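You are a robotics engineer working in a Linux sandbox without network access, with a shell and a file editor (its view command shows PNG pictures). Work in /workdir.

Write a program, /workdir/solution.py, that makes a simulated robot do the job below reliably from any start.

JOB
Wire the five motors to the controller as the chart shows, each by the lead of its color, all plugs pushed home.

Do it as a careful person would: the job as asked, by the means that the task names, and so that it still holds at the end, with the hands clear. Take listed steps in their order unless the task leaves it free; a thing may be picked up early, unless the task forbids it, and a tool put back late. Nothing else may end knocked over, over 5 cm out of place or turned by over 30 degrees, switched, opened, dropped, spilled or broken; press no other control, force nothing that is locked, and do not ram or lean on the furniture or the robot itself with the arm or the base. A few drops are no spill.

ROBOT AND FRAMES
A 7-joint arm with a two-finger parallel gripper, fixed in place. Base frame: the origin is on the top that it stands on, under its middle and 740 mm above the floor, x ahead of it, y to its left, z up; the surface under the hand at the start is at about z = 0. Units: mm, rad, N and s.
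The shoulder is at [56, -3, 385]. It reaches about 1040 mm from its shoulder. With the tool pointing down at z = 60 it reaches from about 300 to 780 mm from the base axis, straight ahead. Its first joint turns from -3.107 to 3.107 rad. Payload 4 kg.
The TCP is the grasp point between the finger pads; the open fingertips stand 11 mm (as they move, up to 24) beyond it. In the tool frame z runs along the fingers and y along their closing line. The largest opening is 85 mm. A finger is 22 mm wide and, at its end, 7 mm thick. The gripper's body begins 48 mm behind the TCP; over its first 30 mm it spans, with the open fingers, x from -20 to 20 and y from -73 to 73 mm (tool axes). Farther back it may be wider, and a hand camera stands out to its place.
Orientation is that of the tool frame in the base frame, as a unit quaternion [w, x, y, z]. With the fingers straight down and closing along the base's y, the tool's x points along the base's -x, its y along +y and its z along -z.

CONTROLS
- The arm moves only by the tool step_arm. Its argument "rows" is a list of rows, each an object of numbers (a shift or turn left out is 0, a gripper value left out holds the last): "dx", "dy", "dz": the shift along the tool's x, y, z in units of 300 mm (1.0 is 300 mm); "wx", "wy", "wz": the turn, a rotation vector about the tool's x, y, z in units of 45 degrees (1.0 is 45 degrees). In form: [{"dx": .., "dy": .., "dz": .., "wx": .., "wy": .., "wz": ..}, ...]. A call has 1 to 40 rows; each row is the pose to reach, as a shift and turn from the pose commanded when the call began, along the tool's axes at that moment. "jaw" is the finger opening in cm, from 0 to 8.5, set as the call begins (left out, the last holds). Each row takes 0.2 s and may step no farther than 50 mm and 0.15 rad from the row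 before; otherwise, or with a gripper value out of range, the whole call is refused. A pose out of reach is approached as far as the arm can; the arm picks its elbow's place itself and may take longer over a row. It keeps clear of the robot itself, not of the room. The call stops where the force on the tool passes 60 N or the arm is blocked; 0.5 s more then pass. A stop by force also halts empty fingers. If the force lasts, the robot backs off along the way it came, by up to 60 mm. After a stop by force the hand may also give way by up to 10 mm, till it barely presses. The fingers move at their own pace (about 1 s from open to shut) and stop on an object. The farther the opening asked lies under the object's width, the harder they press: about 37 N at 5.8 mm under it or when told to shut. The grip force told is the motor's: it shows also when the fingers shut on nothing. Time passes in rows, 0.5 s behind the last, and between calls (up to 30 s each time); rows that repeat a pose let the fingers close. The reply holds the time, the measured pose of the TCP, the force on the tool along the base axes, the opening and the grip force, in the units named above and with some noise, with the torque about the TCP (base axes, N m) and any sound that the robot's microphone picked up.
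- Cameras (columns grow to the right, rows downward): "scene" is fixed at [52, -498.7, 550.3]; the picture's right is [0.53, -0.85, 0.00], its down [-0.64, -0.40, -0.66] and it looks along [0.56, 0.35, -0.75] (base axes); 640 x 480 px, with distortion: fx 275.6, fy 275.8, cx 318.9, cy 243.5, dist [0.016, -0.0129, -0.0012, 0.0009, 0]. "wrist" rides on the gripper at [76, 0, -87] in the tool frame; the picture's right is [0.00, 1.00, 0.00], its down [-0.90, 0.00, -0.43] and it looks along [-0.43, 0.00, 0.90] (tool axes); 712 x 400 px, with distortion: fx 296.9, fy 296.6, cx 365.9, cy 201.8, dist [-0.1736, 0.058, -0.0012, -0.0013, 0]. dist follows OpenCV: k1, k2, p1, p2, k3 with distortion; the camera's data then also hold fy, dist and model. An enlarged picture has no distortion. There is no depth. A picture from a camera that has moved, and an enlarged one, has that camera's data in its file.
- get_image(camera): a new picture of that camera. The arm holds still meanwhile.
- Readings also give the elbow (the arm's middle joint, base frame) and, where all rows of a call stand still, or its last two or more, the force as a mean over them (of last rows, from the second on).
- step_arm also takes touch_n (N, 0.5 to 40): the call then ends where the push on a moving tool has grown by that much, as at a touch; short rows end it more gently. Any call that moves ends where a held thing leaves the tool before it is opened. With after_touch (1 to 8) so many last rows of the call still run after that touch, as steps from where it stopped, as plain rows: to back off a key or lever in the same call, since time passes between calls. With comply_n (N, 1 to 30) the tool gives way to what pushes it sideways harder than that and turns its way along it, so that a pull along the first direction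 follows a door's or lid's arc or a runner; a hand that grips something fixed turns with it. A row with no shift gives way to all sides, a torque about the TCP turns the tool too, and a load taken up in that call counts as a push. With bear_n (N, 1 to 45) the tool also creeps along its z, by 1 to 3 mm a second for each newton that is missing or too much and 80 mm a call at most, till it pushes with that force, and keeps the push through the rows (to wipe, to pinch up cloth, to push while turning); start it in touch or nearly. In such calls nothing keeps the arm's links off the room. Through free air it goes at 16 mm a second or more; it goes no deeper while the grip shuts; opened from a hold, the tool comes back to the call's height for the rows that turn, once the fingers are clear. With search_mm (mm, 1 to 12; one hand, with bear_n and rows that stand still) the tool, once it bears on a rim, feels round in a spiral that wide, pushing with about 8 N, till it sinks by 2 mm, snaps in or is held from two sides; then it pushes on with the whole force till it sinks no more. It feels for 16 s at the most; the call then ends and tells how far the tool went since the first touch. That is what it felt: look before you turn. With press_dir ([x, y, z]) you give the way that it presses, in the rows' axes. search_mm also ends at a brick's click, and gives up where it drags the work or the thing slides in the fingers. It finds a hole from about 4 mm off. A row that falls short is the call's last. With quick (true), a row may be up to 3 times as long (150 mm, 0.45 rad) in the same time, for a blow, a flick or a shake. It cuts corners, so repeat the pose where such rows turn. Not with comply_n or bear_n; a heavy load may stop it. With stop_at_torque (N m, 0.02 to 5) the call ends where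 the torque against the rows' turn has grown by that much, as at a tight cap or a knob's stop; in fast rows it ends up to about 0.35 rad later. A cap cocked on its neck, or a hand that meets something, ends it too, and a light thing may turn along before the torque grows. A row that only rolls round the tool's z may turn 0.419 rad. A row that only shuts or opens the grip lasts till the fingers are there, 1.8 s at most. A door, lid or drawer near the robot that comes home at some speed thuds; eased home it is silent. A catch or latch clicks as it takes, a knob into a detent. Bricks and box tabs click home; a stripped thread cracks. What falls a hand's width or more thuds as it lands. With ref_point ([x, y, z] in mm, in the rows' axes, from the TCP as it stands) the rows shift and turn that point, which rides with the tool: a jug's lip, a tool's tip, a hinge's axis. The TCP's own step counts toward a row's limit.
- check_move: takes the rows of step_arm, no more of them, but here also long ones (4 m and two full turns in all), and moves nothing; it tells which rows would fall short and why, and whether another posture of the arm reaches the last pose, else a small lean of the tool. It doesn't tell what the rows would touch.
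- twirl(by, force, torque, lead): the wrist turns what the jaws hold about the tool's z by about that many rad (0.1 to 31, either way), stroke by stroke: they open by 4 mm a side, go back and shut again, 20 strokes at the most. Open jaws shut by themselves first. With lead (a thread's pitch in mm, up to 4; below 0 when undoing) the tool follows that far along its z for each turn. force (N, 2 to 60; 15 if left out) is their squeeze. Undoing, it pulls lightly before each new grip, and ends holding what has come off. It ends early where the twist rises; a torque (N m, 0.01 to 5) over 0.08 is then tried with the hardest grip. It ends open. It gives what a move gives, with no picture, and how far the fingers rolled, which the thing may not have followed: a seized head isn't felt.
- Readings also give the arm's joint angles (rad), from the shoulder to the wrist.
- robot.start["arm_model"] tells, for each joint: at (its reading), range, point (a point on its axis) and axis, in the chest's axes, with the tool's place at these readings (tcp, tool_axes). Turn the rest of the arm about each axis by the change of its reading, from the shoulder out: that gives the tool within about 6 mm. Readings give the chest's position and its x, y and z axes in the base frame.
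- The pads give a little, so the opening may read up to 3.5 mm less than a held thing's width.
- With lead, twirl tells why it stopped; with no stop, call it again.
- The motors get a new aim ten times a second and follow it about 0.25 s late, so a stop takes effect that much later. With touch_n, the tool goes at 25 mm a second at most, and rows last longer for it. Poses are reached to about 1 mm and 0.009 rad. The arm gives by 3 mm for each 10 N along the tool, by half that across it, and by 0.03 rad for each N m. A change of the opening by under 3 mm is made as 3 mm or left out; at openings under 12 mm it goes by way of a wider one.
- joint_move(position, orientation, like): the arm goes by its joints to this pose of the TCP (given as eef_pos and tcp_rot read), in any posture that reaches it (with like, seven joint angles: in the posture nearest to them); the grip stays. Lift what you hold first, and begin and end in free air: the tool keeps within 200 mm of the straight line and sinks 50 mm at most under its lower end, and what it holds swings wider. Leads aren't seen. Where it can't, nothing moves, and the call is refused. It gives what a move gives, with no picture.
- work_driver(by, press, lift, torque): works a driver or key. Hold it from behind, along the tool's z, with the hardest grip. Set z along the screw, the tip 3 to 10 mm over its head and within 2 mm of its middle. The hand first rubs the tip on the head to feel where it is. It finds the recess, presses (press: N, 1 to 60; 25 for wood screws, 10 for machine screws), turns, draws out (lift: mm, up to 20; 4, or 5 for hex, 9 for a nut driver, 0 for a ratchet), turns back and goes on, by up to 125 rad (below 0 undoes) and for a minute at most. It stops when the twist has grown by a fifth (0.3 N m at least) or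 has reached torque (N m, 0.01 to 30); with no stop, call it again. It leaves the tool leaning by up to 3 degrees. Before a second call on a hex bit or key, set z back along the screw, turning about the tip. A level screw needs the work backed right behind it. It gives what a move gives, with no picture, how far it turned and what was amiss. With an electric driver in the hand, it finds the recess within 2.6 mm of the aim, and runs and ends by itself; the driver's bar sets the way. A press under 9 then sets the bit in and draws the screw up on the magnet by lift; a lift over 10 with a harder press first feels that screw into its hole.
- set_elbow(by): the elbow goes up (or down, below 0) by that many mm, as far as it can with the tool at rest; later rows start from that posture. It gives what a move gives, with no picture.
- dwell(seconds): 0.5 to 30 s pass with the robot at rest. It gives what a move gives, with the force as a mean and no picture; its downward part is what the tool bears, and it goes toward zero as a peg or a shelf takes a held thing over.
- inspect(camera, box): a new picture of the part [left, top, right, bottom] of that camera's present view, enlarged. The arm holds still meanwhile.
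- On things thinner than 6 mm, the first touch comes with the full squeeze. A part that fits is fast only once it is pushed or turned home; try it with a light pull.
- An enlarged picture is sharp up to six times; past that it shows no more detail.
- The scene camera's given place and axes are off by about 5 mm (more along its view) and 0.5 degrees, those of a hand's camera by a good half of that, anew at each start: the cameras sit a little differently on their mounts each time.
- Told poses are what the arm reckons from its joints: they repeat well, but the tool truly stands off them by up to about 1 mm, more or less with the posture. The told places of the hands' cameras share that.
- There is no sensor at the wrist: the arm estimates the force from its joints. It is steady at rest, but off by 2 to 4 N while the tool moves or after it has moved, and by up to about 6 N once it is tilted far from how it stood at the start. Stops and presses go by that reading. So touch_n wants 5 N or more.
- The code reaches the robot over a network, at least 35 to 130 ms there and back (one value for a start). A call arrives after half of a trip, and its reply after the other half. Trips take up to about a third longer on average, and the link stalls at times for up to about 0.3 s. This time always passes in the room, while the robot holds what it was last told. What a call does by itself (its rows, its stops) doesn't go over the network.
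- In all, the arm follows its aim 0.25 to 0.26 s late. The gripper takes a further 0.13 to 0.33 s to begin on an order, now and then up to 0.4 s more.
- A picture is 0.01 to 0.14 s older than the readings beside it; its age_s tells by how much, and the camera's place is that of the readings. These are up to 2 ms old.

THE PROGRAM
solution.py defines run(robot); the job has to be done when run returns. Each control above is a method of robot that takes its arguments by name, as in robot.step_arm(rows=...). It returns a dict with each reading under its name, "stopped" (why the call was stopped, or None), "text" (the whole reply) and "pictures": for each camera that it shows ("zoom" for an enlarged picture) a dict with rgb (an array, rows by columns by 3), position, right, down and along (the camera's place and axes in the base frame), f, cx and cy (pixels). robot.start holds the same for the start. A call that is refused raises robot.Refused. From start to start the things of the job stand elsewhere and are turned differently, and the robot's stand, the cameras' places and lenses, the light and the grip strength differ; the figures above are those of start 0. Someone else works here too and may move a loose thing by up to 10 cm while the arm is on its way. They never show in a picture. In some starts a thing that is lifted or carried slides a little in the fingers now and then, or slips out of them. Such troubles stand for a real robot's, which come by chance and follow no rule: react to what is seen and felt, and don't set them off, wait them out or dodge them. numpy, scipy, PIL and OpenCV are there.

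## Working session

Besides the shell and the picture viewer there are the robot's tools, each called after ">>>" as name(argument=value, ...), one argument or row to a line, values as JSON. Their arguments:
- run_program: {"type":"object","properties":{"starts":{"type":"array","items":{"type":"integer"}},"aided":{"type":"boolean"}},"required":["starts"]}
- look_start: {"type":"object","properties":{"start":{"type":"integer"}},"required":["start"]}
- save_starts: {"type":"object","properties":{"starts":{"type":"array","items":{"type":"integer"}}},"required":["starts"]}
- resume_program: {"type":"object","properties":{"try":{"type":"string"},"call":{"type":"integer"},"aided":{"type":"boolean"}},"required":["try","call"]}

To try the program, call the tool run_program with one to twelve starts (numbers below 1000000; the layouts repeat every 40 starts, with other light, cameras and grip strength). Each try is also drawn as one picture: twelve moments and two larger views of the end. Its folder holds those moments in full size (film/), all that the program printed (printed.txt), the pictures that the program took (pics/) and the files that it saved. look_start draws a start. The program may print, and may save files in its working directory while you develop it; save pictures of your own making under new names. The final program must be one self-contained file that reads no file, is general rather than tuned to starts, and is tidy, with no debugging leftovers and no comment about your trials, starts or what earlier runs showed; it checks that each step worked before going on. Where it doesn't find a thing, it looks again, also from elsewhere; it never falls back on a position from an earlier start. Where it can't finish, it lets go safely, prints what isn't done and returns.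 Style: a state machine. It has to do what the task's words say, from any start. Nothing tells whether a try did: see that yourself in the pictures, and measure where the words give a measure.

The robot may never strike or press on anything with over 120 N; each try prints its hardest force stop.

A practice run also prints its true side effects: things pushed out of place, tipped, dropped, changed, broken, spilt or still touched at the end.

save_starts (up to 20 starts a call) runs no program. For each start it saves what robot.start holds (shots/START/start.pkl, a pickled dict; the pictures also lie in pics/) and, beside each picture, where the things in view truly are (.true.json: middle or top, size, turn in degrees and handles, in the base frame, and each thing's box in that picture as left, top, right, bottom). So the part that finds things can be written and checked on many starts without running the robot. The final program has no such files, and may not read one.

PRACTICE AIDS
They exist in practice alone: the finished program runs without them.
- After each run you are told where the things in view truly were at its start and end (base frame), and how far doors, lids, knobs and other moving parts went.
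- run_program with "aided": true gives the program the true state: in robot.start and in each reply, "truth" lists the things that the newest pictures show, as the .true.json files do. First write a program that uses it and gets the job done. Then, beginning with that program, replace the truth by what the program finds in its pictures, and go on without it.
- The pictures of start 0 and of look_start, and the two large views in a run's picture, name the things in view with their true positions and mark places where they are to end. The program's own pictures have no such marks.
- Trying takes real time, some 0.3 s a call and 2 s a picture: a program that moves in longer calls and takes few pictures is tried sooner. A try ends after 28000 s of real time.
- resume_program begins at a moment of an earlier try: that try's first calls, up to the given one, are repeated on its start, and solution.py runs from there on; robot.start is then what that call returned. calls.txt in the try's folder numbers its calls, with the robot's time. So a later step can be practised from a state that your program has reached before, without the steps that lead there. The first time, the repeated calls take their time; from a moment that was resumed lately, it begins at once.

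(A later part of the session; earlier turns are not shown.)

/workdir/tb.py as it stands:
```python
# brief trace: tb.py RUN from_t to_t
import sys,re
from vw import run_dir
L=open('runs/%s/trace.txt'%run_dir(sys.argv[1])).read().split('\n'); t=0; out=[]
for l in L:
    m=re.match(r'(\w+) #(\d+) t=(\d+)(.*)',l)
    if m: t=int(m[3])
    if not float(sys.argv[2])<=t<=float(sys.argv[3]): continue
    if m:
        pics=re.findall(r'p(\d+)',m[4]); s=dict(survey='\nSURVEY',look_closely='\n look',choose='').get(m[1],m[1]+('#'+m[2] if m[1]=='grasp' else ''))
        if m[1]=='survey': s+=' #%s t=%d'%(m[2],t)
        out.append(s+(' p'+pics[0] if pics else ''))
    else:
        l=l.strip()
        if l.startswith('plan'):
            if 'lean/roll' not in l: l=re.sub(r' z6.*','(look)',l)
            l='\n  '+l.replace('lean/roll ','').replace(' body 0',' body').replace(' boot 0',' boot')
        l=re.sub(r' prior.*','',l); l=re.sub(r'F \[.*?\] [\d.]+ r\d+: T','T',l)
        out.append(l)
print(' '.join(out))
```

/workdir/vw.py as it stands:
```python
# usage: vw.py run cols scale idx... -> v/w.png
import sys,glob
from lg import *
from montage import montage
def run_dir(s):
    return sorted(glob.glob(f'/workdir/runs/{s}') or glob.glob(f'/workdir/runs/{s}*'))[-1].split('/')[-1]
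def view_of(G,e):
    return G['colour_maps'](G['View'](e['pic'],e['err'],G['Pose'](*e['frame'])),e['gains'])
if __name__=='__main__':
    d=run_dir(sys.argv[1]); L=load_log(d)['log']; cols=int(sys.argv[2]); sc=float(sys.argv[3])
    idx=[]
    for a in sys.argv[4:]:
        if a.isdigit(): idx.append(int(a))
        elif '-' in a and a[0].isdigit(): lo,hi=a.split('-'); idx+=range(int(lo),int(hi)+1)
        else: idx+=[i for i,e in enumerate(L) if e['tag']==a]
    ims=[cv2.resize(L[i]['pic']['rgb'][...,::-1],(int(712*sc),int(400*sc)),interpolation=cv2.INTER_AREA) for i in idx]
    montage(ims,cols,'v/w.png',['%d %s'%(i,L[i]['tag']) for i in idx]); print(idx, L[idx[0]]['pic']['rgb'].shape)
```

```bash
cd /workdir && cat src/g_plan.py
```

```text
# ---------------------------------------------------------------- what the hand must keep clear of

FINGER_END = 24.0
WIDEST_OPENING = 85.0
PAD_CORNERS = grid([-11, 11], [0], [FINGER_END - 13, FINGER_END])
# how far the fingers are open to take a plug by its body or its boot, the cord next to it, or the cord's bow
OPENINGS = {"body": 26.0, "boot": 14.0, "cord": 12.0, "bow": 20.0}
# boxes as (x0, x1, y0, y1, top): the rig and the chart behind it in the rig frame, the robot's stand in its own
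RIG_BOXES = np.array([(-98, 98, 0, 80, CONTROLLER_TOP), (*RAIL_ENDS, 0, 42, 23), (-450, 550, 85, 500, 275)]
                     + [box for x in MOTORS_X for box in ((x - 12, x + 12, -11, 0, 46), (x - 21, x + 21, 0, 42, 60),
                                                          (x - 11, x + 11, 10, 32, 86), (x - 21, x + 21, 38, 52, 126))])
STAND_BOXES = np.array([(-120, 120, -135, 260, 105), (0, 120, -60, 60, 450)])
PLUG_BOXES = np.array([(-13, NOSE_TIP, -9.5, 9.5, 7), (-20, -13, -4, 4, 4)])


@functools.lru_cache
def hand_points(opening):
    """Points all over the hand and its camera in the tool frame, with some room to spare above the pads."""
    half = opening / 2
    blocks = [(-11, 11, half, half + 7, 0, FINGER_END), (-15, 15, half, half + 17, -18, 0),
              (-16, 16, half, half + 34, -40, -18), (-23, 23, 0, max(68, half + 34), -92, -44),
              (-42, 42, 0, 46, -230, -72), (52, 102, 0, 24, -112, -62), (-66, -40, 0, 26, -160, -100),
              (40, 104, 0, 50, -220, -160)]
    points = []
    for block in np.reshape(blocks, (-1, 3, 2)):
        pitch = 7 if block[2, 0] > -50 else 15
        solid = grid(*[np.linspace(low, high, int((high - low) / pitch) + 2) for low, high in block])
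        points.append(solid[((solid == block[:, 0]) | (solid == block[:, 1])).any(1)])
    points = np.concatenate(points)
    return np.r_[points, points * [1, -1, 1]]


def in_boxes(points, boxes):
    x, y, z = points[points[:, 2] < boxes[:, 4].max()].T[..., None]
    inside = (x > boxes[:, 0]) & (x < boxes[:, 1]) & (y > boxes[:, 2]) & (y < boxes[:, 3]) & (z < boxes[:, 4])
    return bool(inside.any())


def tip_height(tool, opening):
    """How far the lowest corner of the fingertips is above the bench."""
    return tool.p[2] + tool.R[2, 2] * FINGER_END - np.abs(tool.R[2, :2]) @ [11, opening / 2 + 7]


def grasp_pose(handle, axes, opening, front, depth):
    """The tool with these axes in a handle's frame, its pads reaching front mm along it and depth mm below it.

    Where the bench is in the way they reach less deep."""
    corners = PAD_CORNERS @ axes.T
    down = axes[:, 2] * [0, 1, 1] / -axes[2, 2]
    tool = handle @ Pose(down * (depth + corners[:, 2].min()) + [front - corners[:, 0].max(), 0, 0], axes)
    way = handle.R @ down
    return tool.shifted(way * max(0, -tip_height(tool, opening)) / way[2])


def bite(handle, tool):
    """How far the closed pads reach below a handle's middle."""
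    return -handle.into(tool.out(PAD_CORNERS))[:, 2].min()


def snag_cost(points, tool, opening):
    """What speaks against a grasp for the cords that the fingers would land on or, worse, catch."""
    x, y, z = tool.into(points).T
    weights = ramp(FINGER_END - z, -1.5, 2.5) * np.where(np.abs(y) < opening / 2 + 2, 1.0, 0.5)
    return weights[(np.abs(x) < 12) & (np.abs(y) < opening / 2 + 8)].sum() / 4


# ---------------------------------------------------------------- what to do next

BENCH_MIDDLE = np.array([30.0, -135.0, 0.0])
HOVER = 60.0
STANDOFF = 50.0
HANGING_HEIGHT = 385.0
WIRED_DEPTH = 140.0
BOOT_FRONT, BOOT_ADVANCE = -15.0, 5.0
# The pads square a plug's body, so only a hand that holds the round boot can roll to reach farther.
BODY_LEANS = (0.0, 0.15, 0.3, 0.45)
BOOT_ROLLS = (0.0, -0.08, 0.08, -0.16, 0.16, -0.23, 0.23, -0.3, 0.3)
MOVING_GRIPS = grid([0, np.pi], [0, -0.25, 0.25, -0.5, 0.5, -0.75], [0, -0.25, 0.25])
# Ways to lay a hanging lead down toward its right socket, in rad and in mm from that socket: the hand's
# heading, its way and its place at first, and the place and heading at which the other plug comes to rest.
LAYINGS = [(0.35, 0.35, (-200, -149), (-190, -145), 2.93), (-0.17, -0.17, (-170, -120), (-198, -97), 2.7),
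           (-0.7, -0.7, (-130, -120), (-150, -75), 2.3), (0.35, -0.7, (-130, -110), (-165, -122), 2.57),
           (0.75, -0.17, (-160, -105), (-175, -148), 2.83)]
# the costs of laying a plug down elsewhere, and of hauling at a lead's bow or unplugging it to begin anew
MOVING_COST, LAST_RESORT_COST = 5.0, 8.5
# about what laying the rest of the lead adds to the cost of its first plug
FIRST_PLUG_COST = 3.0
CLOSE_LOOK_SWINGS = np.array([[0, -0.3, 0], [0.38, 0, 0], [0, 0.3, 0]])


@dataclass(eq=False)
class Plan:
    """Take a part of a lead with the tool in a pose; then put the plug into a socket, or else lay it down better.

    handle is the pose of what is taken, length its distance from the plug, and laying the way through the air."""
    cost: float
    plug: Plug = None
    part: str = "body"
    tool: Pose = None
    handle: Pose = None
    socket: int = None
    length: float = 0.0
    laying: tuple = ()
    last_resort: bool = False

    @property
    def opening(self):
        return OPENINGS[self.part]


def cheapest(plans, possible=lambda plan: True):
    return next(filter(possible, sorted(filter(None, plans), key=lambda plan: plan.cost)), None)


class Planner:
    """Chooses poses that the arm can reach without touching anything."""

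    def __init__(self, arm, wiring, seated):
        self.arm, self.wiring, self.seated = arm, wiring, seated
        self.failures = []
        self.misses = Counter()
        self.fumbles = Counter()
        self.layings_used = Counter()

    # ---- where the hand can be

    def touches(self, tool, opening, plugs=()):
        points = tool.out(hand_points(opening))
        plugged = [box for x, y, _ in SOCKETS[list(self.seated)]
                   for box in ((x - 9, x + 9, y - 24, y, 41), (x - 5, x + 5, y - 50, y, 38))]
        return (points[:, 2].min() < -1 or in_boxes(points, np.vstack([RIG_BOXES, *plugged]))
                or in_boxes(self.arm.frame.out(points), STAND_BOXES)
                or any(in_boxes(plug.plan_view.into(points), PLUG_BOXES) for plug in plugs))

    def allows(self, tool, margin=4.0, opening=OPENINGS["body"], plugs=()):
        return (self.arm.can_reach(tool, margin) and abs(self.arm.twist(tool)) < LARGEST_TWIST
                and not self.touches(tool, opening, plugs))

    def allows_grasp(self, tool, opening, plugs=()):
        near = [plug for plug in plugs if np.linalg.norm(plug.pose.p - tool.p) < 150]
        return (self.allows(tool, 4, opening, near)
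                and all(self.allows(tool.shifted(-back * tool.R[:, 2]), 0, opening) for back in (20, 40, HOVER)))

    def allows_plugging(self, grip, socket, opening, margin):
        """A margin below zero forgives that much of reach and room."""
        tool = (seat_pose(SOCKETS[socket]) @ grip.inverse()).shifted(min(margin, 0) * AHEAD)
        return self.allows(tool, margin, opening) and self.allows(tool.shifted(-STANDOFF * AHEAD), 0, opening)

    def tilted(self, pose, about, swings=np.zeros((1, 3))):
        """A pose swung about a point in some ways, all of them tilted as far as reach and room demand, or []."""
        pivot = unit(np.cross(about - self.arm.shoulder, UP))
        tilts = sorted(grid(np.linspace(-0.8, 0.8, 21), [0, 0.2, 0.4, 0.6]), key=lambda tilt: np.hypot(*tilt))
        for size, (angle, lean) in itertools.product((1, 0.6), tilts):
            poses = [pose.turned(pivot * angle + [lean, 0, 0] + size * swing, about) for swing in swings]
            if all(self.allows(each, 12) for each in poses):
                return poses
        return []

    def viewpoints(self, target, height, behind, swings=np.zeros((1, 3))):
        """Poses with the camera above and behind a target."""
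        axes = hand_axes(np.pi / 2)
        return self.tilted(Pose(target + height * UP - behind * AHEAD - axes @ self.arm.mount.p, axes), target, swings)

    def aloft(self, place, height, heading):
        point = np.r_[place[:2], height]
        return self.tilted(Pose(point, hand_axes(heading)), point)

    def route(self, goal):
        """Poses that lead to a goal over everything that is in the way."""
        here, opening = self.arm.pose, max(OPENINGS["boot"], round(self.arm.opening))
        for height in (85, 110, 140, 190, 260, 340):
            route = [pose.shifted(UP * max(0, height - pose.p[2])) for pose in (here, goal)] + [goal]
            steps = [step for step in self.arm.path(route, 25) if step.p[2] > height - 1]
            if not any(self.touches(step.shifted(-10 * UP), opening) for step in steps):
                break
        return route

    # ---- ways to take a lead

    def free_sockets(self, colour):
        return [socket for socket in self.wiring[colour] if socket not in self.seated]

    def setback(self, part, place):
        """What earlier failures with the same part at this place add to a plan's cost."""
        return 3.0 * sum(part == other and np.linalg.norm(place - there) < 12 for other, there in self.failures)

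    def plugging_plan(self, plug, socket, others=()):
        """The best way to take a plug so that it can go into a socket, or None."""
        plans = []
        for roll, lean, skew, front, depth in itertools.product(
                plug.body_rolls, BODY_LEANS, (0, -0.2, 0.2), (7.5, 5.0), (7, 2)):
            frame = plug.frame(roll).turned(UP * skew, plug.pose.p)
            tool = grasp_pose(frame, hand_axes(0, lean), OPENINGS["body"], front, depth)
            cost = (1.5 * lean + 3 * abs(skew) + (7.5 - front) / 8 + ramp(bite(frame, tool), 4, 1) * (1 + 4 * lean)
                    + 2 * abs(plug.pitch) + abs(roll) + 4 * abs(plug.roll - roll) + plug.covered / 25)
            if bite(frame, tool) > 0.5:
                plans.append(Plan(cost, plug, "body", tool, frame, socket))
        for roll in BOOT_ROLLS if plug.covered < 10 and abs(plug.pitch) < 0.45 else ():
            tool = grasp_pose(plug.pose, hand_axes(0, 0, roll), OPENINGS["boot"], BOOT_FRONT, 9)
            cost = 1.5 + 2 * abs(roll) + 4 * abs(plug.pitch) + 2 * abs(plug.roll) + plug.covered / 8
            if bite(rolled(plug.pose, roll), tool) > 1.2 and tool.R[2, 2] < -0.75:
                plans.append(Plan(cost, plug, "boot", tool, plug.pose, socket))
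        for plan in plans:
            plan.cost += (snag_cost(plug.around, plan.tool, plan.opening) + self.setback(plan.part, plug.pose.p)
                          + self.misses[socket, plan.part])

        def possible(plan):
            grip = (plan.tool.inverse() @ plan.handle).shifted([3 * (plan.part == "boot"), 0, 0])
            return (self.allows_plugging(grip, socket, plan.opening, 8)
                    and self.allows_grasp(plan.tool, plan.opening, others))

        return cheapest(plans, possible)

    def moving_plan(self, plug, others):
        """The best way to take a plug or its cord just to lay it down elsewhere, or None."""
        # each hold: its cost, the part, its length from the plug, a frame to grasp in, the pads' front, the handle
        roll_to_undo = np.clip(plug.roll, -1, 1)
        holds = [(4 * abs(plug.roll - roll), "body", 0.0, plug.frame(roll), 9.0, plug.frame(roll))
                 for roll in plug.body_rolls]
        holds += [(0.5 + 3 * abs(roll - roll_to_undo / 2), "boot", 0.0, plug.frame(roll), BOOT_FRONT + 1,
                   plug.frame(roll_to_undo)) for roll in {0, roll_to_undo / 2}]
        holds += [(1.5 + length / 50, "cord", length, place, 11.0, place) for length, place in plug.cord if length > 36]
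        plans = []
        for base, part, length, frame, front, handle in holds:
            for (flip, lean, roll), depth in itertools.product(MOVING_GRIPS, (9, 3.5)):
                tool = grasp_pose(frame, hand_axes(flip, lean, roll), OPENINGS[part], front, depth)
                cost = (base + abs(lean) + 4 * abs(roll) + max(0, 2 - bite(frame, tool)) + self.setback(part, handle.p)
                        + (depth < 5) * (0.8 + 3 * abs(lean)) + snag_cost(plug.around, tool, OPENINGS[part]))
                plans.append(Plan(MOVING_COST + cost, plug, part, tool, handle, None, length))
        return cheapest(plans, lambda plan: self.allows_grasp(plan.tool, plan.opening, others))

    def hauling_plan(self, colour, bench):
        """The best way to take a loose lead by its bow, far from the middle of the bench, or None."""
        others = np.vstack([points for other, points in bench.points.items() if other != colour])
        plans = []
        for place in bench.stretches(colour):
            near = others[np.linalg.norm(others - place.p, axis=1) < 30]
            base = (self.setback("bow", place.p) + len(near) / 15
                    + max(0, 4 - np.linalg.norm(place.p - BENCH_MIDDLE) / 100))
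            for flip, lean, roll in MOVING_GRIPS:
                tool = grasp_pose(place, hand_axes(flip, lean, roll), OPENINGS["bow"], 11.0, 9)
                plans.append(Plan(base + abs(lean) + 12 * abs(roll), Plug(colour, place, seen_close=True), "bow", tool, place))
        return cheapest(plans, lambda plan: self.allows_grasp(plan.tool, plan.opening, bench.plugs))

    def unplugging_plan(self, socket, gap=0.0):
        """The best way to take a plug that is in a socket so that it can go in again, or None."""
        colour = self.seated.pop(socket)
        plan = self.plugging_plan(Plug(colour, seat_pose(SOCKETS[socket] - gap * AHEAD), seen_close=True), socket)
        self.seated[socket] = colour
        if plan and plan.part == "boot":
            # this plug can't give way, so the fingers come down well behind its body
            back = -BOOT_ADVANCE * AHEAD
            return replace(plan, tool=plan.tool.shifted(back), handle=plan.handle.shifted(back))
        return plan

    def last_resort(self, colour, bench):
        """For a lead whose loose plugs can't be used: haul it to a better place or, if it is begun, unplug it."""
        if len(self.free_sockets(colour)) == 2:
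            plan = self.hauling_plan(colour, bench)
        else:
            plan = self.unplugging_plan(next(socket for socket in self.wiring[colour] if socket in self.seated))
            if plan:
                self.add_laying(plan, None, bench)
        return plan and replace(plan, cost=LAST_RESORT_COST, last_resort=True)

    # ---- keeping the leads out of each other's way

    def covering(self, colour, plug):
        """How likely the lead's cord, once it is wired, hangs over this plug."""
        left, right = sorted(SOCKETS[list(self.wiring[colour]), 0])
        x, y = plug.pose.p[:2]
        legs = np.hypot(min(abs(x - left), abs(x - right)), max(0, -WIRED_DEPTH - y))
        bottom = np.hypot(max(left - x, x - right, 0), y + WIRED_DEPTH)
        return max(np.exp(-(min(legs, bottom) / 28) ** 2), 0.15 * (left < x < right))

    def order_costs(self, bench):
        """For each lead, what speaks against wiring it next; a lead that is begun comes first."""
        untouched = [colour for colour in self.wiring if len(self.free_sockets(colour)) == 2]
        harm = {}
        for first, later in itertools.permutations(untouched, 2):
            covers = [self.covering(first, plug) for plug in bench.plugs if plug.colour == later]
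            harm[first, later] = 4 * sum(covers) + 14 * min(covers, default=0)
        costs = {colour: np.inf if colour in untouched else 0.0 for colour in self.wiring}
        for order in itertools.permutations(untouched) if untouched else ():
            cost = 12 + sum(harm[pair] for pair in itertools.combinations(order, 2))
            costs[order[0]] = min(cost, costs[order[0]])
        return costs

    def effort(self, plug, socket):
        """About what it will cost to get a plug from its place into a socket."""
        plan = self.plugging_plan(plug, socket)
        near_stand = np.linalg.norm((plug.pose.p - self.arm.shoulder)[:2]) < 220
        return min(plan.cost, 4.0) if plan else 4.0 + 4 * near_stand

    def add_laying(self, plan, twin, bench):
        """For a lead's first plug: leave the other one lying, or lift the whole lead and lay it down on top."""
        mouth, colour = SOCKETS[plan.socket] * [1, 1, 0], plan.plug.colour
        second = next(socket for socket in self.wiring[colour] if socket != plan.socket)
        side = np.sign(mouth[0] - SOCKETS[second, 0])
        seated = seat_pose(SOCKETS[plan.socket]) @ plan.handle.inverse() @ plan.tool
        end, options = plan.plug.end, []
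        plan.cost += 5 * (end == -side)
        if (twin and end == side and side * (mouth[0] - twin.pose.p[0]) > 35 and self.arm.turns_directly(plan.tool, seated)
                and np.linalg.norm(twin.pose.p - mouth) < 230 and np.linalg.norm(plan.plug.pose.p - mouth) < 180):
            options.append((self.effort(twin, second), ()))

        def mirrored(angle):
            return angle if side > 0 else np.pi - angle

        for heading, way, start, rest, rest_heading in LAYINGS:
            start, rest = (mouth * [1, 0, 0] + [side * x, y, 0] for x, y in (start, rest))
            poses = [self.aloft(start + along * level(mirrored(way)), height, mirrored(heading))
                     for along, height in ((0, HANGING_HEIGHT), (0, 330), (120, 230))]
            if all(poses) and all(self.arm.turns_directly(pose, seated) for pose, in poses):
                resting = Plug(colour, flat_pose(*rest[:2], mirrored(rest_heading), BODY_HALF[2]))
                on_plugs = sum(np.linalg.norm(plug.pose.p - rest) < 45 for plug in bench.plugs if plug.colour != colour)
                cost = (1 + 2 * (plan.part == "boot") + 10 * bench.clutter(rest, 40, colour) + on_plugs
                        + 2 * self.layings_used[plan.socket, tuple(poses[0][0].p)])
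                options.append((cost + self.effort(resting, second), tuple(pose for pose, in poses)))
        cost, plan.laying = min(options, key=lambda option: option[0], default=(8.0, ()))
        plan.cost += cost

    def plans_for(self, plug, bench, ceiling):
        """What can be done with a plug for less than a ceiling. A plan without a tool pose asks for a closer look."""
        others = [other for other in bench.plugs if other is not plug]
        twin = next((other for other in others if other.colour == plug.colour), None)
        free = self.free_sockets(plug.colour)
        plans = list(filter(None, (self.plugging_plan(plug, socket, others) for socket in free)))
        handy = [plan for plan in plans if plan.cost < MOVING_COST and (
            len(free) == 1 or plug.end * (SOCKETS[plan.socket, 0] - SOCKETS[free, 0].mean()) >= 0)]
        for plan in plans:
            if len(free) == 2 and plan.cost < ceiling:
                self.add_laying(plan, twin, bench)
        extra = FIRST_PLUG_COST * (len(free) == 2) + self.fumbles[plug.colour]
        if not handy and MOVING_COST + extra < ceiling:
            move = self.moving_plan(plug, others) if plug.seen_close else Plan(MOVING_COST + 1, plug)
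            plans += [replace(move, cost=move.cost + extra)] if move else []
        return [replace(plan, cost=plan.cost + self.setback("look", plug.pose.p)) for plan in plans]

    def choose(self, bench):
        """The cheapest next step, or None."""
        order, best = self.order_costs(bench), Plan(np.inf)
        for colour in sorted(filter(self.free_sockets, order), key=order.get):
            plans = []
            ceiling = best.cost - order[colour]
            for plug in bench.plugs:
                if plug.colour == colour and ceiling > 0:
                    plans += self.plans_for(plug, bench, ceiling)
                    ceiling = min([ceiling] + [plan.cost for plan in plans])
            extra = FIRST_PLUG_COST * (len(self.free_sockets(colour)) == 2)
            resort = LAST_RESORT_COST + 2 * extra < ceiling and self.last_resort(colour, bench)
            plans += [replace(resort, cost=resort.cost + 2 * extra)] if resort else []
            best = cheapest([best] + [replace(plan, cost=plan.cost + order[colour]) for plan in plans])
        return best if best.plug else None

    def cord_strain(self, plan, plug):
        """What speaks against a pose for a plug whose cord comes from a socket; inf if it would be taut or looped.

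        A plug that didn't lie flat wants its cord drawn out, so that loops and twists can leave it."""
        for socket in set(self.wiring[plan.plug.colour]) & set(self.seated):
            anchor = seat_pose(SOCKETS[socket])
            x, y, _ = plug.p - anchor.out([-21, 0, 0])
            natural = -np.pi / 2 + 1.8 * np.arctan2(x, -y)
            bends = np.linalg.norm(anchor.out([-56, 0, 0]) - plug.out([-56 - max(plan.length - 45, 0), 0, 0]))
            slack = CORD_LENGTH - 85 - plan.length - bends
            twisted = plan.plug.seen_close and abs(plan.plug.roll) > 0.4
            toward = np.sign(SOCKETS[self.free_sockets(plan.plug.colour)[0], 0] - anchor.p[0])
            if slack < 0 or bends < 70 or toward * x < 30:
                return np.inf
            return abs(wrap(heading_of(plug.R[:, 0]) - natural)) + twisted * slack / 25
        return abs(wrap(heading_of(plug.R[:, 0]) - np.pi / 2)) / 2

    def resting_place(self, plan, grip, bench):
        """The tool's pose for laying down what it holds (grip, in the tool frame), clear and within easy reach."""
        colour, held = plan.plug.colour, self.arm.pose @ grip
        free = self.free_sockets(colour)
        others = [other for other in bench.plugs if other is not plan.plug]
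        places = []
        for x, y, swing in grid(range(-280, 340, 15), range(-175, -69, 15), np.linspace(-1.65, 1.65, 7)):
            plug = flat_pose(x, y, np.pi / 2 + swing, BODY_HALF[2])
            if plug.out([-30 - plan.length, 0, 0])[1] > -215:
                reach = np.linalg.norm((plug.p - self.arm.shoulder)[:2])
                moved = np.linalg.norm((plug.p - plan.plug.pose.p)[:2])
                places.append((max(0, abs(reach - 490) - 150) / 25 + np.linalg.norm(plug.p - held.p) / 200
                               + np.linalg.norm(SOCKETS[free] - plug.p, axis=1).min() / 200
                               + self.cord_strain(plan, plug) + 3 * (moved < 30 and plan.socket is None)
                               + sum(self.setback(part, plug.p) for part in ("body", "boot")), plug))
        best = (np.inf, None)
        for cost, plug in sorted(places, key=lambda place: place[0]):
            if cost >= best[0]:
                break
            cost += 25 * bench.clutter(plug.out([-10, 0, 0]), 42, colour)
            cost += 3 * sum(np.linalg.norm(other.pose.p - plug.p) < 45 for other in others)
            tool = (plug @ Pose([-plan.length, 0, -4 * (plan.part in ("cord", "bow"))], np.eye(3))) @ grip.inverse()
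            tool = tool.shifted(UP * max(0, -tip_height(tool, plan.opening)))
            cost += 6 * (not self.arm.turns_directly(self.arm.pose, tool))
            if cost < best[0] and self.allows_grasp(tool, plan.opening, others):
                cost += min(self.effort(Plug(colour, plug), socket) for socket in free)
                best = min(best, (cost, tool), key=lambda item: item[0])
        return best[1]
```

```bash
cd /workdir && python tb.py 030_start40 0 2000 | cut -c1-600
```

```text
find_rig p0 agreeing 16 shoulder [-426.3 31.4 385.0] err [1.2 -0.2 -2.8] [4.1 8.2 -5.5] frame [342.0 -321.2 -0.1] -0.7771 align p6 agreeing 20 shoulder [-426.5 28.2 385.0] err [1.7 -0.3 -2.9] [3.9 8.2 0.3] frame [342.0 -321.2 -0.1] -0.7846 read_chart p8 
SURVEY #25 t=31 p12 r[165 -97]62 r[111 -71]64 o[-6 -113]64 o[-60 -86]65 y[-231 -66]84 y[-291 -60]85 g[-158 -42]111 g[-103 -19]111 b[288 -114]58 b[339 -146]57  
  plan o[-6 -113]64 z6 p-2 r1 cov0 sock 9 body cost 22.6 end1 [-3 0] tip 0 snag 0.0 reach 448 lay [115 -105] 42 
 look p15 close 1.00 [-5.4 -112.9 6.0]  
  plan o[-5 -113]63 z6 p0 r0 cov0 sock 9 body cost 22.4 end1 [-0 0] tip 0 snag 0.0 reach 447 lay [115 -105] 42 grasp#37 #41 [-7.2 -116.5 23.9] T jaw 17.9 lift p18 held [-4.2 1.0 18.8][0.0 0.0 -0.2] 0.88 17.9 carry line_up p19 held [-4.7 0.9 18.8][0.3 -0.6 0.1] 0.95 17.9 socket [0.1 -0.2 -0.2] push press 7N/-5.3 16N/-0.5 snap 1N/-0.2 jaw 17.9 
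SURVEY #55 t=99 p20 r[165 -97]65 r[111 -71]63 o[66 -142]164 y[-291 -60]85 y[-231 -66]85 g[-102 -21]109 g[-155 -44]112 b[339 -146]57 b[288 -114]59  
  plan o[66 -142]164 z6 p0 r0 cov0 sock 4 body cost 0.5 [17 0] tip 0 snag 0.0 reach 625 
 look p23 close 0.99 [65.5 -142.6 9.3]  
  plan o[65 -143]165 z9 p2 r0 cov0 sock 4 body cost 0.7 [20 0] tip 2 snag 0.1 reach 638 grasp#67 jaw 17.9 lift p26 held [-3.9 0.5 22.1][-0.1 16.9 -0.2] 0.95 17.9 carry line_up p27 held [-3.9 1.1 22.3][-0.2 16.1 0.1] 0.92 17.9 socket [-0.0 -0.1 -0.1] push press 11N/-5.0 15N/0.6 snap 2N/0.8 jaw 17.9 
SURVEY #83 t=148 p28 r[165 -97]62 r[111 -71]63 y[-231 -66]84 y[-291 -60]85 g[-155 -43]113 g[-101 -20]109 b[288 -114]58 b[339 -146]57  
  plan g[-155 -43]113 z6 p0 r1 cov0 sock 6 body cost 14.8 end-1 [-0 0] tip -0 snag 0.0 reach 286 
 look p31 close 0.93 [-155.1 -43.3 6.3]  
  plan g[-155 -43]114 z6 p0 r0 cov0 sock 6 body cost 14.7 end-1 [-0 0] tip 0 snag 0.0 reach 288 grasp#95 #99 [-153.7 -46.5 23.8] T jaw 17.9 lift p34 held [-4.3 1.3 18.8][-0.2 -0.4 0.1] 0.93 17.9 carry line_up p35 held [-4.0 1.1 19.0][-0.4 -0.3 0.1] 0.93 17.9 socket [-0.1 0.0 0.0] push press 14N/-3.7 18N/-0.1 snap 1N/-0.0 jaw 17.9 
SURVEY #111 t=193 p36 r[165 -97]62 r[111 -71]63 y[-231 -66]84 y[-291 -60]85 g[-102 -20]104 b[339 -146]57 b[288 -114]58  
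  plan g[-102 -20]104 z6 p1 r2 cov0 sock 1 body cost 0.4 [10 0] tip -0 snag 0.0 reach 362 
 look p39 close 0.95 [-101.6 -20.2 6.3]  
  plan g[-102 -20]104 z6 p0 r0 cov0 sock 1 body cost 0.2 [9 0] tip 0 snag 0.0 reach 356 grasp#123 #127 [-99.5 -26.9 25.2] T jaw 17.9 lift p42 held [-4.7 1.2 21.3][0.2 8.0 0.0] 0.94 17.9 carry line_up p43 held [-4.8 1.1 21.3][-0.3 7.9 -0.0] 0.94 17.9 socket [-0.1 0.1 0.1] push press 14N/-5.5 13N/-1.2 snap -2N/0.1 jaw 17.9 
SURVEY #139 t=239 p44 r[165 -97]64 r[111 -70]63 y[-231 -66]85 y[-291 -60]85 b[288 -114]58 b[339 -146]57  
  plan r[165 -97]64 z6 p-3 r-1 cov0 sock 0 body cost 16.1 end1 [5 -0] tip -0 snag 0.0 reach 600 lay [-276 -149] 20 
 look p47 close 1.00 [165.5 -96.8 5.7]  
  plan r[111 -70]63 z6 p-7 r0 cov0 sock 5 body cost 16.6 end-1 [10 -0] tip 1 snag 0.2 reach 536 lay [-40 -120] -170 
 look p50 close 1.00 [111.7 -70.2 5.9]  
  plan r[166 -97]63 z6 p0 r0 cov23 sock 0 body cost 16.9 end1 [9 0] tip 0 snag 0.0 reach 597 lay [-276 -149] 20 grasp#157 jaw 17.9 lift p53 held [-3.8 0.5 20.8][-0.2 7.7 -0.0] 0.90 17.9 carry #165 [149.7 -120.6 129.8] T lay_down rest [20 -70 6] hd 89 #166 [46.0 -80.7 92.4] T #167 [44.4 -80.7 34.3] T 
SURVEY #169 t=302 p54 r[53 -80]107 r[99 -83]34 y[-231 -66]85 y[-291 -60]85 b[288 -114]58 b[339 -146]57  
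  plan r[53 -80]107 z6 p6 r-2 cov0 sock 0 body cost 16.7 end1 [15 -0] tip 0 snag 0.2 reach 544 lay [-236 -105] 42 
 look p57 close 0.89 [52.9 -85.2 17.6]  
  plan r[99 -83]34 z6 p-1 r-1 cov0 sock 5 body cost 17.7 end-1 [15 -0] tip 4 snag 0.0 reach 483 lay [-40 -120] -170 
 look p60 close 0.94 [99.8 -82.4 6.6]  
  plan r[100 -82]34 z6 p0 r0 cov30 sock 5 body cost 18.7 end-1 [17 0] tip 0 snag 0.9 reach 463 lay [-40 -120] -170 grasp#187 #191 [90.9 -86.3 26.1] T jaw 17.9 lift p63 held [-3.6 0.1 22.6][0.6 16.6 -0.1] 0.79 17.9 carry #195 [67.0 -90.5 113.1] T lay_down rest [5 -70 6] hd 90 #196 [3.7 -84.4 78.4] F [1 0 1] 17.9  heard: pop 
SURVEY #201 t=363 check_seat p64 gap 1 0.5 check_seat p65 gap 6 0.6 check_seat p66 gap 4 2.4 press_home press 6N/-3.1 18N/-0.6 29N/-0.4 37N/-0.3 40N/-0.2 38N/-0.4 46N/-0.4 -0N/-0.6 jaw 7.6 check_seat p67 gap 4 0.6 check_seat p68 gap 9 None gap 9 None 
SURVEY #228 t=400 p70 r[-7 -97]153 r[7 -71]106 o[80 -49]144 y[-291 -60]85 y[-231 -66]84 b[288 -114]58 b[339 -146]57  
  plan o[80 -49]144 z6 p0 r0 cov0 sock 9 body cost 0.2 [9 0] tip -0 snag 0.0 reach 563 
 look p73 close 0.91 [79.9 -48.0 6.0]  
  plan o[80 -48]144 z6 p0 r0 cov0 sock 9 boot cost 1.5 [-0 0] tip 0 snag 0.0 reach 538 grasp#240 #244 [101.2 -63.3 27.9] T jaw 0.0 
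SURVEY #248 t=436 p76 r[-6 -97]151 r[7 -71]107 o[65 -47]155 y[-291 -60]86 y[-231 -66]84 b[288 -114]58 b[339 -146]57  
  plan o[65 -47]155(look) 
 look p79 close 0.87 [65.4 -46.1 5.9]  
  plan o[65 -46]156 z6 p0 r0 cov0 sock None boot cost 7.0 [14 0] tip -0 snag 0.2 reach 604 grasp#260 #264 [94.0 -58.9 30.0] T jaw 0.0 
SURVEY #268 t=470 p82 r[-5 -96]151 r[6 -71]109 o[67 -41]154 y[-231 -66]85 y[-291 -60]85 b[288 -114]58 b[339 -146]57  
  plan o[67 -41]154(look) 
 look p85 close 0.90 [67.2 -41.5 6.4]  
  plan o[76 -11]89 z34 p0 r0 cov0 sock 4 body cost 8.5 RESORT [9 0] tip 27 snag 0.0 reach 512 lay [206 -120] -139 
SURVEY #280 t=490 p88 r[-4 -96]152 r[6 -71]115 o[67 -41]154 y[-231 -66]85 y[-291 -60]84 b[288 -113]57 b[338 -146]57  
  plan o[67 -41]154(look) 
 look p91 close 0.91 [67.3 -41.3 6.2]  
  plan o[76 -11]89 z34 p0 r0 cov0 sock 4 body cost 8.5 RESORT [9 0] tip 27 snag 0.0 reach 512 lay [206 -120] -139 
SURVEY #292 t=511 p94 r[-5 -96]151 r[9 -71]108 o[67 -42]154 y[-231 -66]84 y[-291 -60]85 b[288 -114]58 b[339 -146]57  
  plan o[67 -42]154(look) 
 look p97 close 0.92 [67.3 -41.2 6.1]  
  plan o[76 -11]89 z34 p0 r0 cov0 sock 4 body cost 8.5 RESORT [9 0] tip 27 snag 0.0 reach 512 lay [206 -120] -139 grasp#304 jaw 17.9 unplug #310 [75.9 -37.3 52.9] F [2 0 1] 17.9  heard: pop carry line_up p100 held [-3.5 1.0 20.9][-0.8 7.7 0.5] 0.94 17.9 socket [0.1 0.0 0.1] push press 12N/-5.9 12N/-0.6 snap 1N/-0.5 jaw 17.9 
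SURVEY #322 t=582 p101 r[112 -210]-163 r[79 -195]-145 o[220 -87]81 y[-231 -66]84 y[-291 -60]85 b[288 -114]58 b[339 -146]57  
  plan o[220 -87]81 z6 p-2 r0 cov0 sock 9 body cost 0.1 [-2 -0] tip -0 snag 0.0 reach 658 
 look p104 close 0.99 [220.2 -86.7 6.1]  
  plan o[220 -87]84 z6 p0 r0 cov0 sock 9 body cost 0.0 [-0 0] tip 0 snag 0.0 reach 659 grasp#334 #338 [220.8 -90.6 23.8] T jaw 17.9 lift p107 held [-4.1 0.7 18.7][0.0 -0.6 0.1] 0.93 17.9 carry line_up p108 held [-4.0 0.6 18.8][0.2 -0.4 0.2] 0.93 17.9 socket [0.1 -0.1 -0.1] push press 9N/-6.2 17N/-0.3 snap 1N/-0.5 jaw 17.9 
SURVEY #350 t=629 p109 r[112 -210]-163 r[79 -195]-145 y[-291 -60]85 y[-231 -66]84 b[339 -146]57 b[288 -114]58  
  plan r[112 -210]-163 z6 p0 r1 cov0 sock 5 body cost 16.3 end-1 [16 0] tip 0 snag 0.0 reach 668 lay [-10 -149] 159 
 look p112 close 0.99 [112.0 -209.9 6.5]  
  plan r[112 -210]-163 z6 p0 r0 cov0 sock 5 body cost 16.1 end-1 [17 0] tip 0 snag 0.0 reach 673 lay [-10 -149] 159 grasp#362 jaw 17.9 lift p115 held [-4.0 -0.1 23.1][-0.1 16.9 0.0] 0.91 17.9 carry line_up p116 held [-3.7 1.2 23.1][-0.3 16.6 0.2] 0.96 17.9 socket [-0.1 0.0 0.1] push press 17N/-5.7 26N/-5.6 31N/-5.5 21N/0.3 snap 0N/0.6 jaw 17.9 
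SURVEY #382 t=700 p117 r[-13 -148]11 y[-231 -66]85 y[-291 -60]86 b[288 -114]58 b[339 -146]57  
  plan r[-13 -148]11 z6 p-2 r-2 cov0 sock 0 body cost 0.5 [6 -0] tip -0 snag 0.0 reach 420 
 look p120 close 0.98 [-12.9 -147.1 6.3]  
  plan r[-13 -147]10 z6 p0 r0 cov33 sock 0 body cost 1.5 [9 0] tip 0 snag 0.0 reach 410 grasp#394 #398 [-19.9 -148.9 25.2] T jaw 17.9 lift p123 held [-4.8 -0.0 21.1][0.3 7.7 0.4] 0.93 17.9 carry line_up p124 held [-5.8 0.9 21.3][0.4 7.7 0.1] 0.94 17.9 socket [0.1 0.1 0.1] push press 16N/-5.2 19N/-3.8 25N/0.4 snap 0N/0.5 jaw 17.9 
SURVEY #411 t=750 p125 JOINT [-1.37 0.64 -0.39 1.57 0.27 0.99 -1.45] -> [-1.13 0.60 0.01 1.58 -0.01 0.96 -1.22] y[-231 -66]84 y[-291 -60]85 b[288 -114]57 b[339 -146]57  
  plan b[288 -114]57 z6 p-2 r-1 cov0 sock 2 body cost 13.4 end-1 [6 0] tip -0 snag 0.0 reach 717 lay [130 -120] -139 
 look p128 close 0.95 [287.8 -113.5 6.5]  
  plan b[288 -113]57 z6 p0 r0 cov0 sock 2 body cost 13.2 end-1 [9 0] tip 0 snag 0.0 reach 713 lay [130 -120] -139 grasp#424 jaw 17.9 lift p131 held [-3.9 0.7 20.9][0.3 8.0 0.3] 0.95 17.9 carry line_up p132 held [-4.6 1.0 21.1][-0.1 8.0 -0.0] 0.94 17.9 socket [0.2 0.0 0.0] push press 13N/-5.5 18N/-3.3 27N/-0.3 snap 1N/-0.2 jaw 17.9 
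SURVEY #443 t=826 p133 y[-231 -66]84 y[-291 -60]85 b[152 -78]44  
  plan b[152 -78]44 z6 p-3 r0 cov0 sock 7 body cost 0.2 [-3 -0] tip -0 snag 0.0 reach 598 
 look p136 close 1.00 [151.8 -77.9 7.1]  
  plan b[152 -78]44 z7 p-5 r0 cov0 sock 7 body cost 0.2 [-5 -0] tip 0 snag 0.0 reach 605 grasp#455 #459 [150.9 -79.5 24.8] T jaw 17.9 lift p139 held [-3.6 0.5 18.2][0.3 0.6 0.4] 0.90 17.9 carry line_up p140 held [-4.2 0.8 18.6][0.3 -0.8 0.1] 1.00 17.9 socket [0.1 -0.1 -0.2] push press 12N/-6.2 15N/-0.4 snap 0N/-0.4 jaw 17.9 
SURVEY #471 t=871 p141 y[-291 -60]85 y[-231 -66]84  
  plan y[-231 -66]84 z6 p-1 r0 cov0 sock 8 boot cost 17.5 end1 [-1 8] tip 0 snag 0.0 reach 273 lay [40 -120] -9 
 look p144 close 0.89 [-230.8 -65.8 6.3]  
  plan y[-231 -66]84 z6 p0 r0 cov1 sock 8 boot cost 18.8 end1 [-0 5] tip -0 snag 1.5 reach 256 lay [40 -120] -9 grasp#483 #487 [-232.1 -92.0 25.4] T jaw 7.6 lift p147 boot [0.0 1.6] 7.6 carry line_up p148 boot [0.0 0.0] 7.6 socket [-0.2 -0.1 -0.1] push press 9N/-6.2 19N/-0.1 snap 2N/-0.0 jaw 7.6 
SURVEY #502 t=941 p149 y[20 -127]153  
  plan y[20 -127]153 z6 p0 r-4 cov0 sock 3 body cost 0.5 [8 -2] tip 0 snag 0.0 reach 525 
 look p152 close 0.95 [21.3 -128.7 11.6]  
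  plan y[21 -129]154 z12 p1 r-12 cov0 sock 3 body cost 1.1 [10 -10] tip 1 snag 0.5 reach 536 grasp#514 jaw 17.9 lift p155 held [-5.0 0.7 21.6][-0.4 8.3 -0.0] 0.94 17.9 carry line_up p156 held [-4.7 1.0 21.9][-0.8 8.2 0.2] 0.96 17.9 socket [-0.1 0.0 0.0] push press 9N/-4.4 17N/0.4 snap 1N/0.3 jaw 17.9 
SURVEY #530 t=986 check_seat p157 gap 3 0.6 check_seat p158 gap 4 0.8 check_seat p159 gap 7 0.7 check_seat p160 gap 8 0.7 check_seat p161 gap 9 0.8 check_seat p162 gap 2 0.5 check_seat p163 gap 1 0.8 check_seat p164 gap 0 0.4 check_seat p165 gap 6 0.4 check_seat p166 gap 5 0.4 leave report
```

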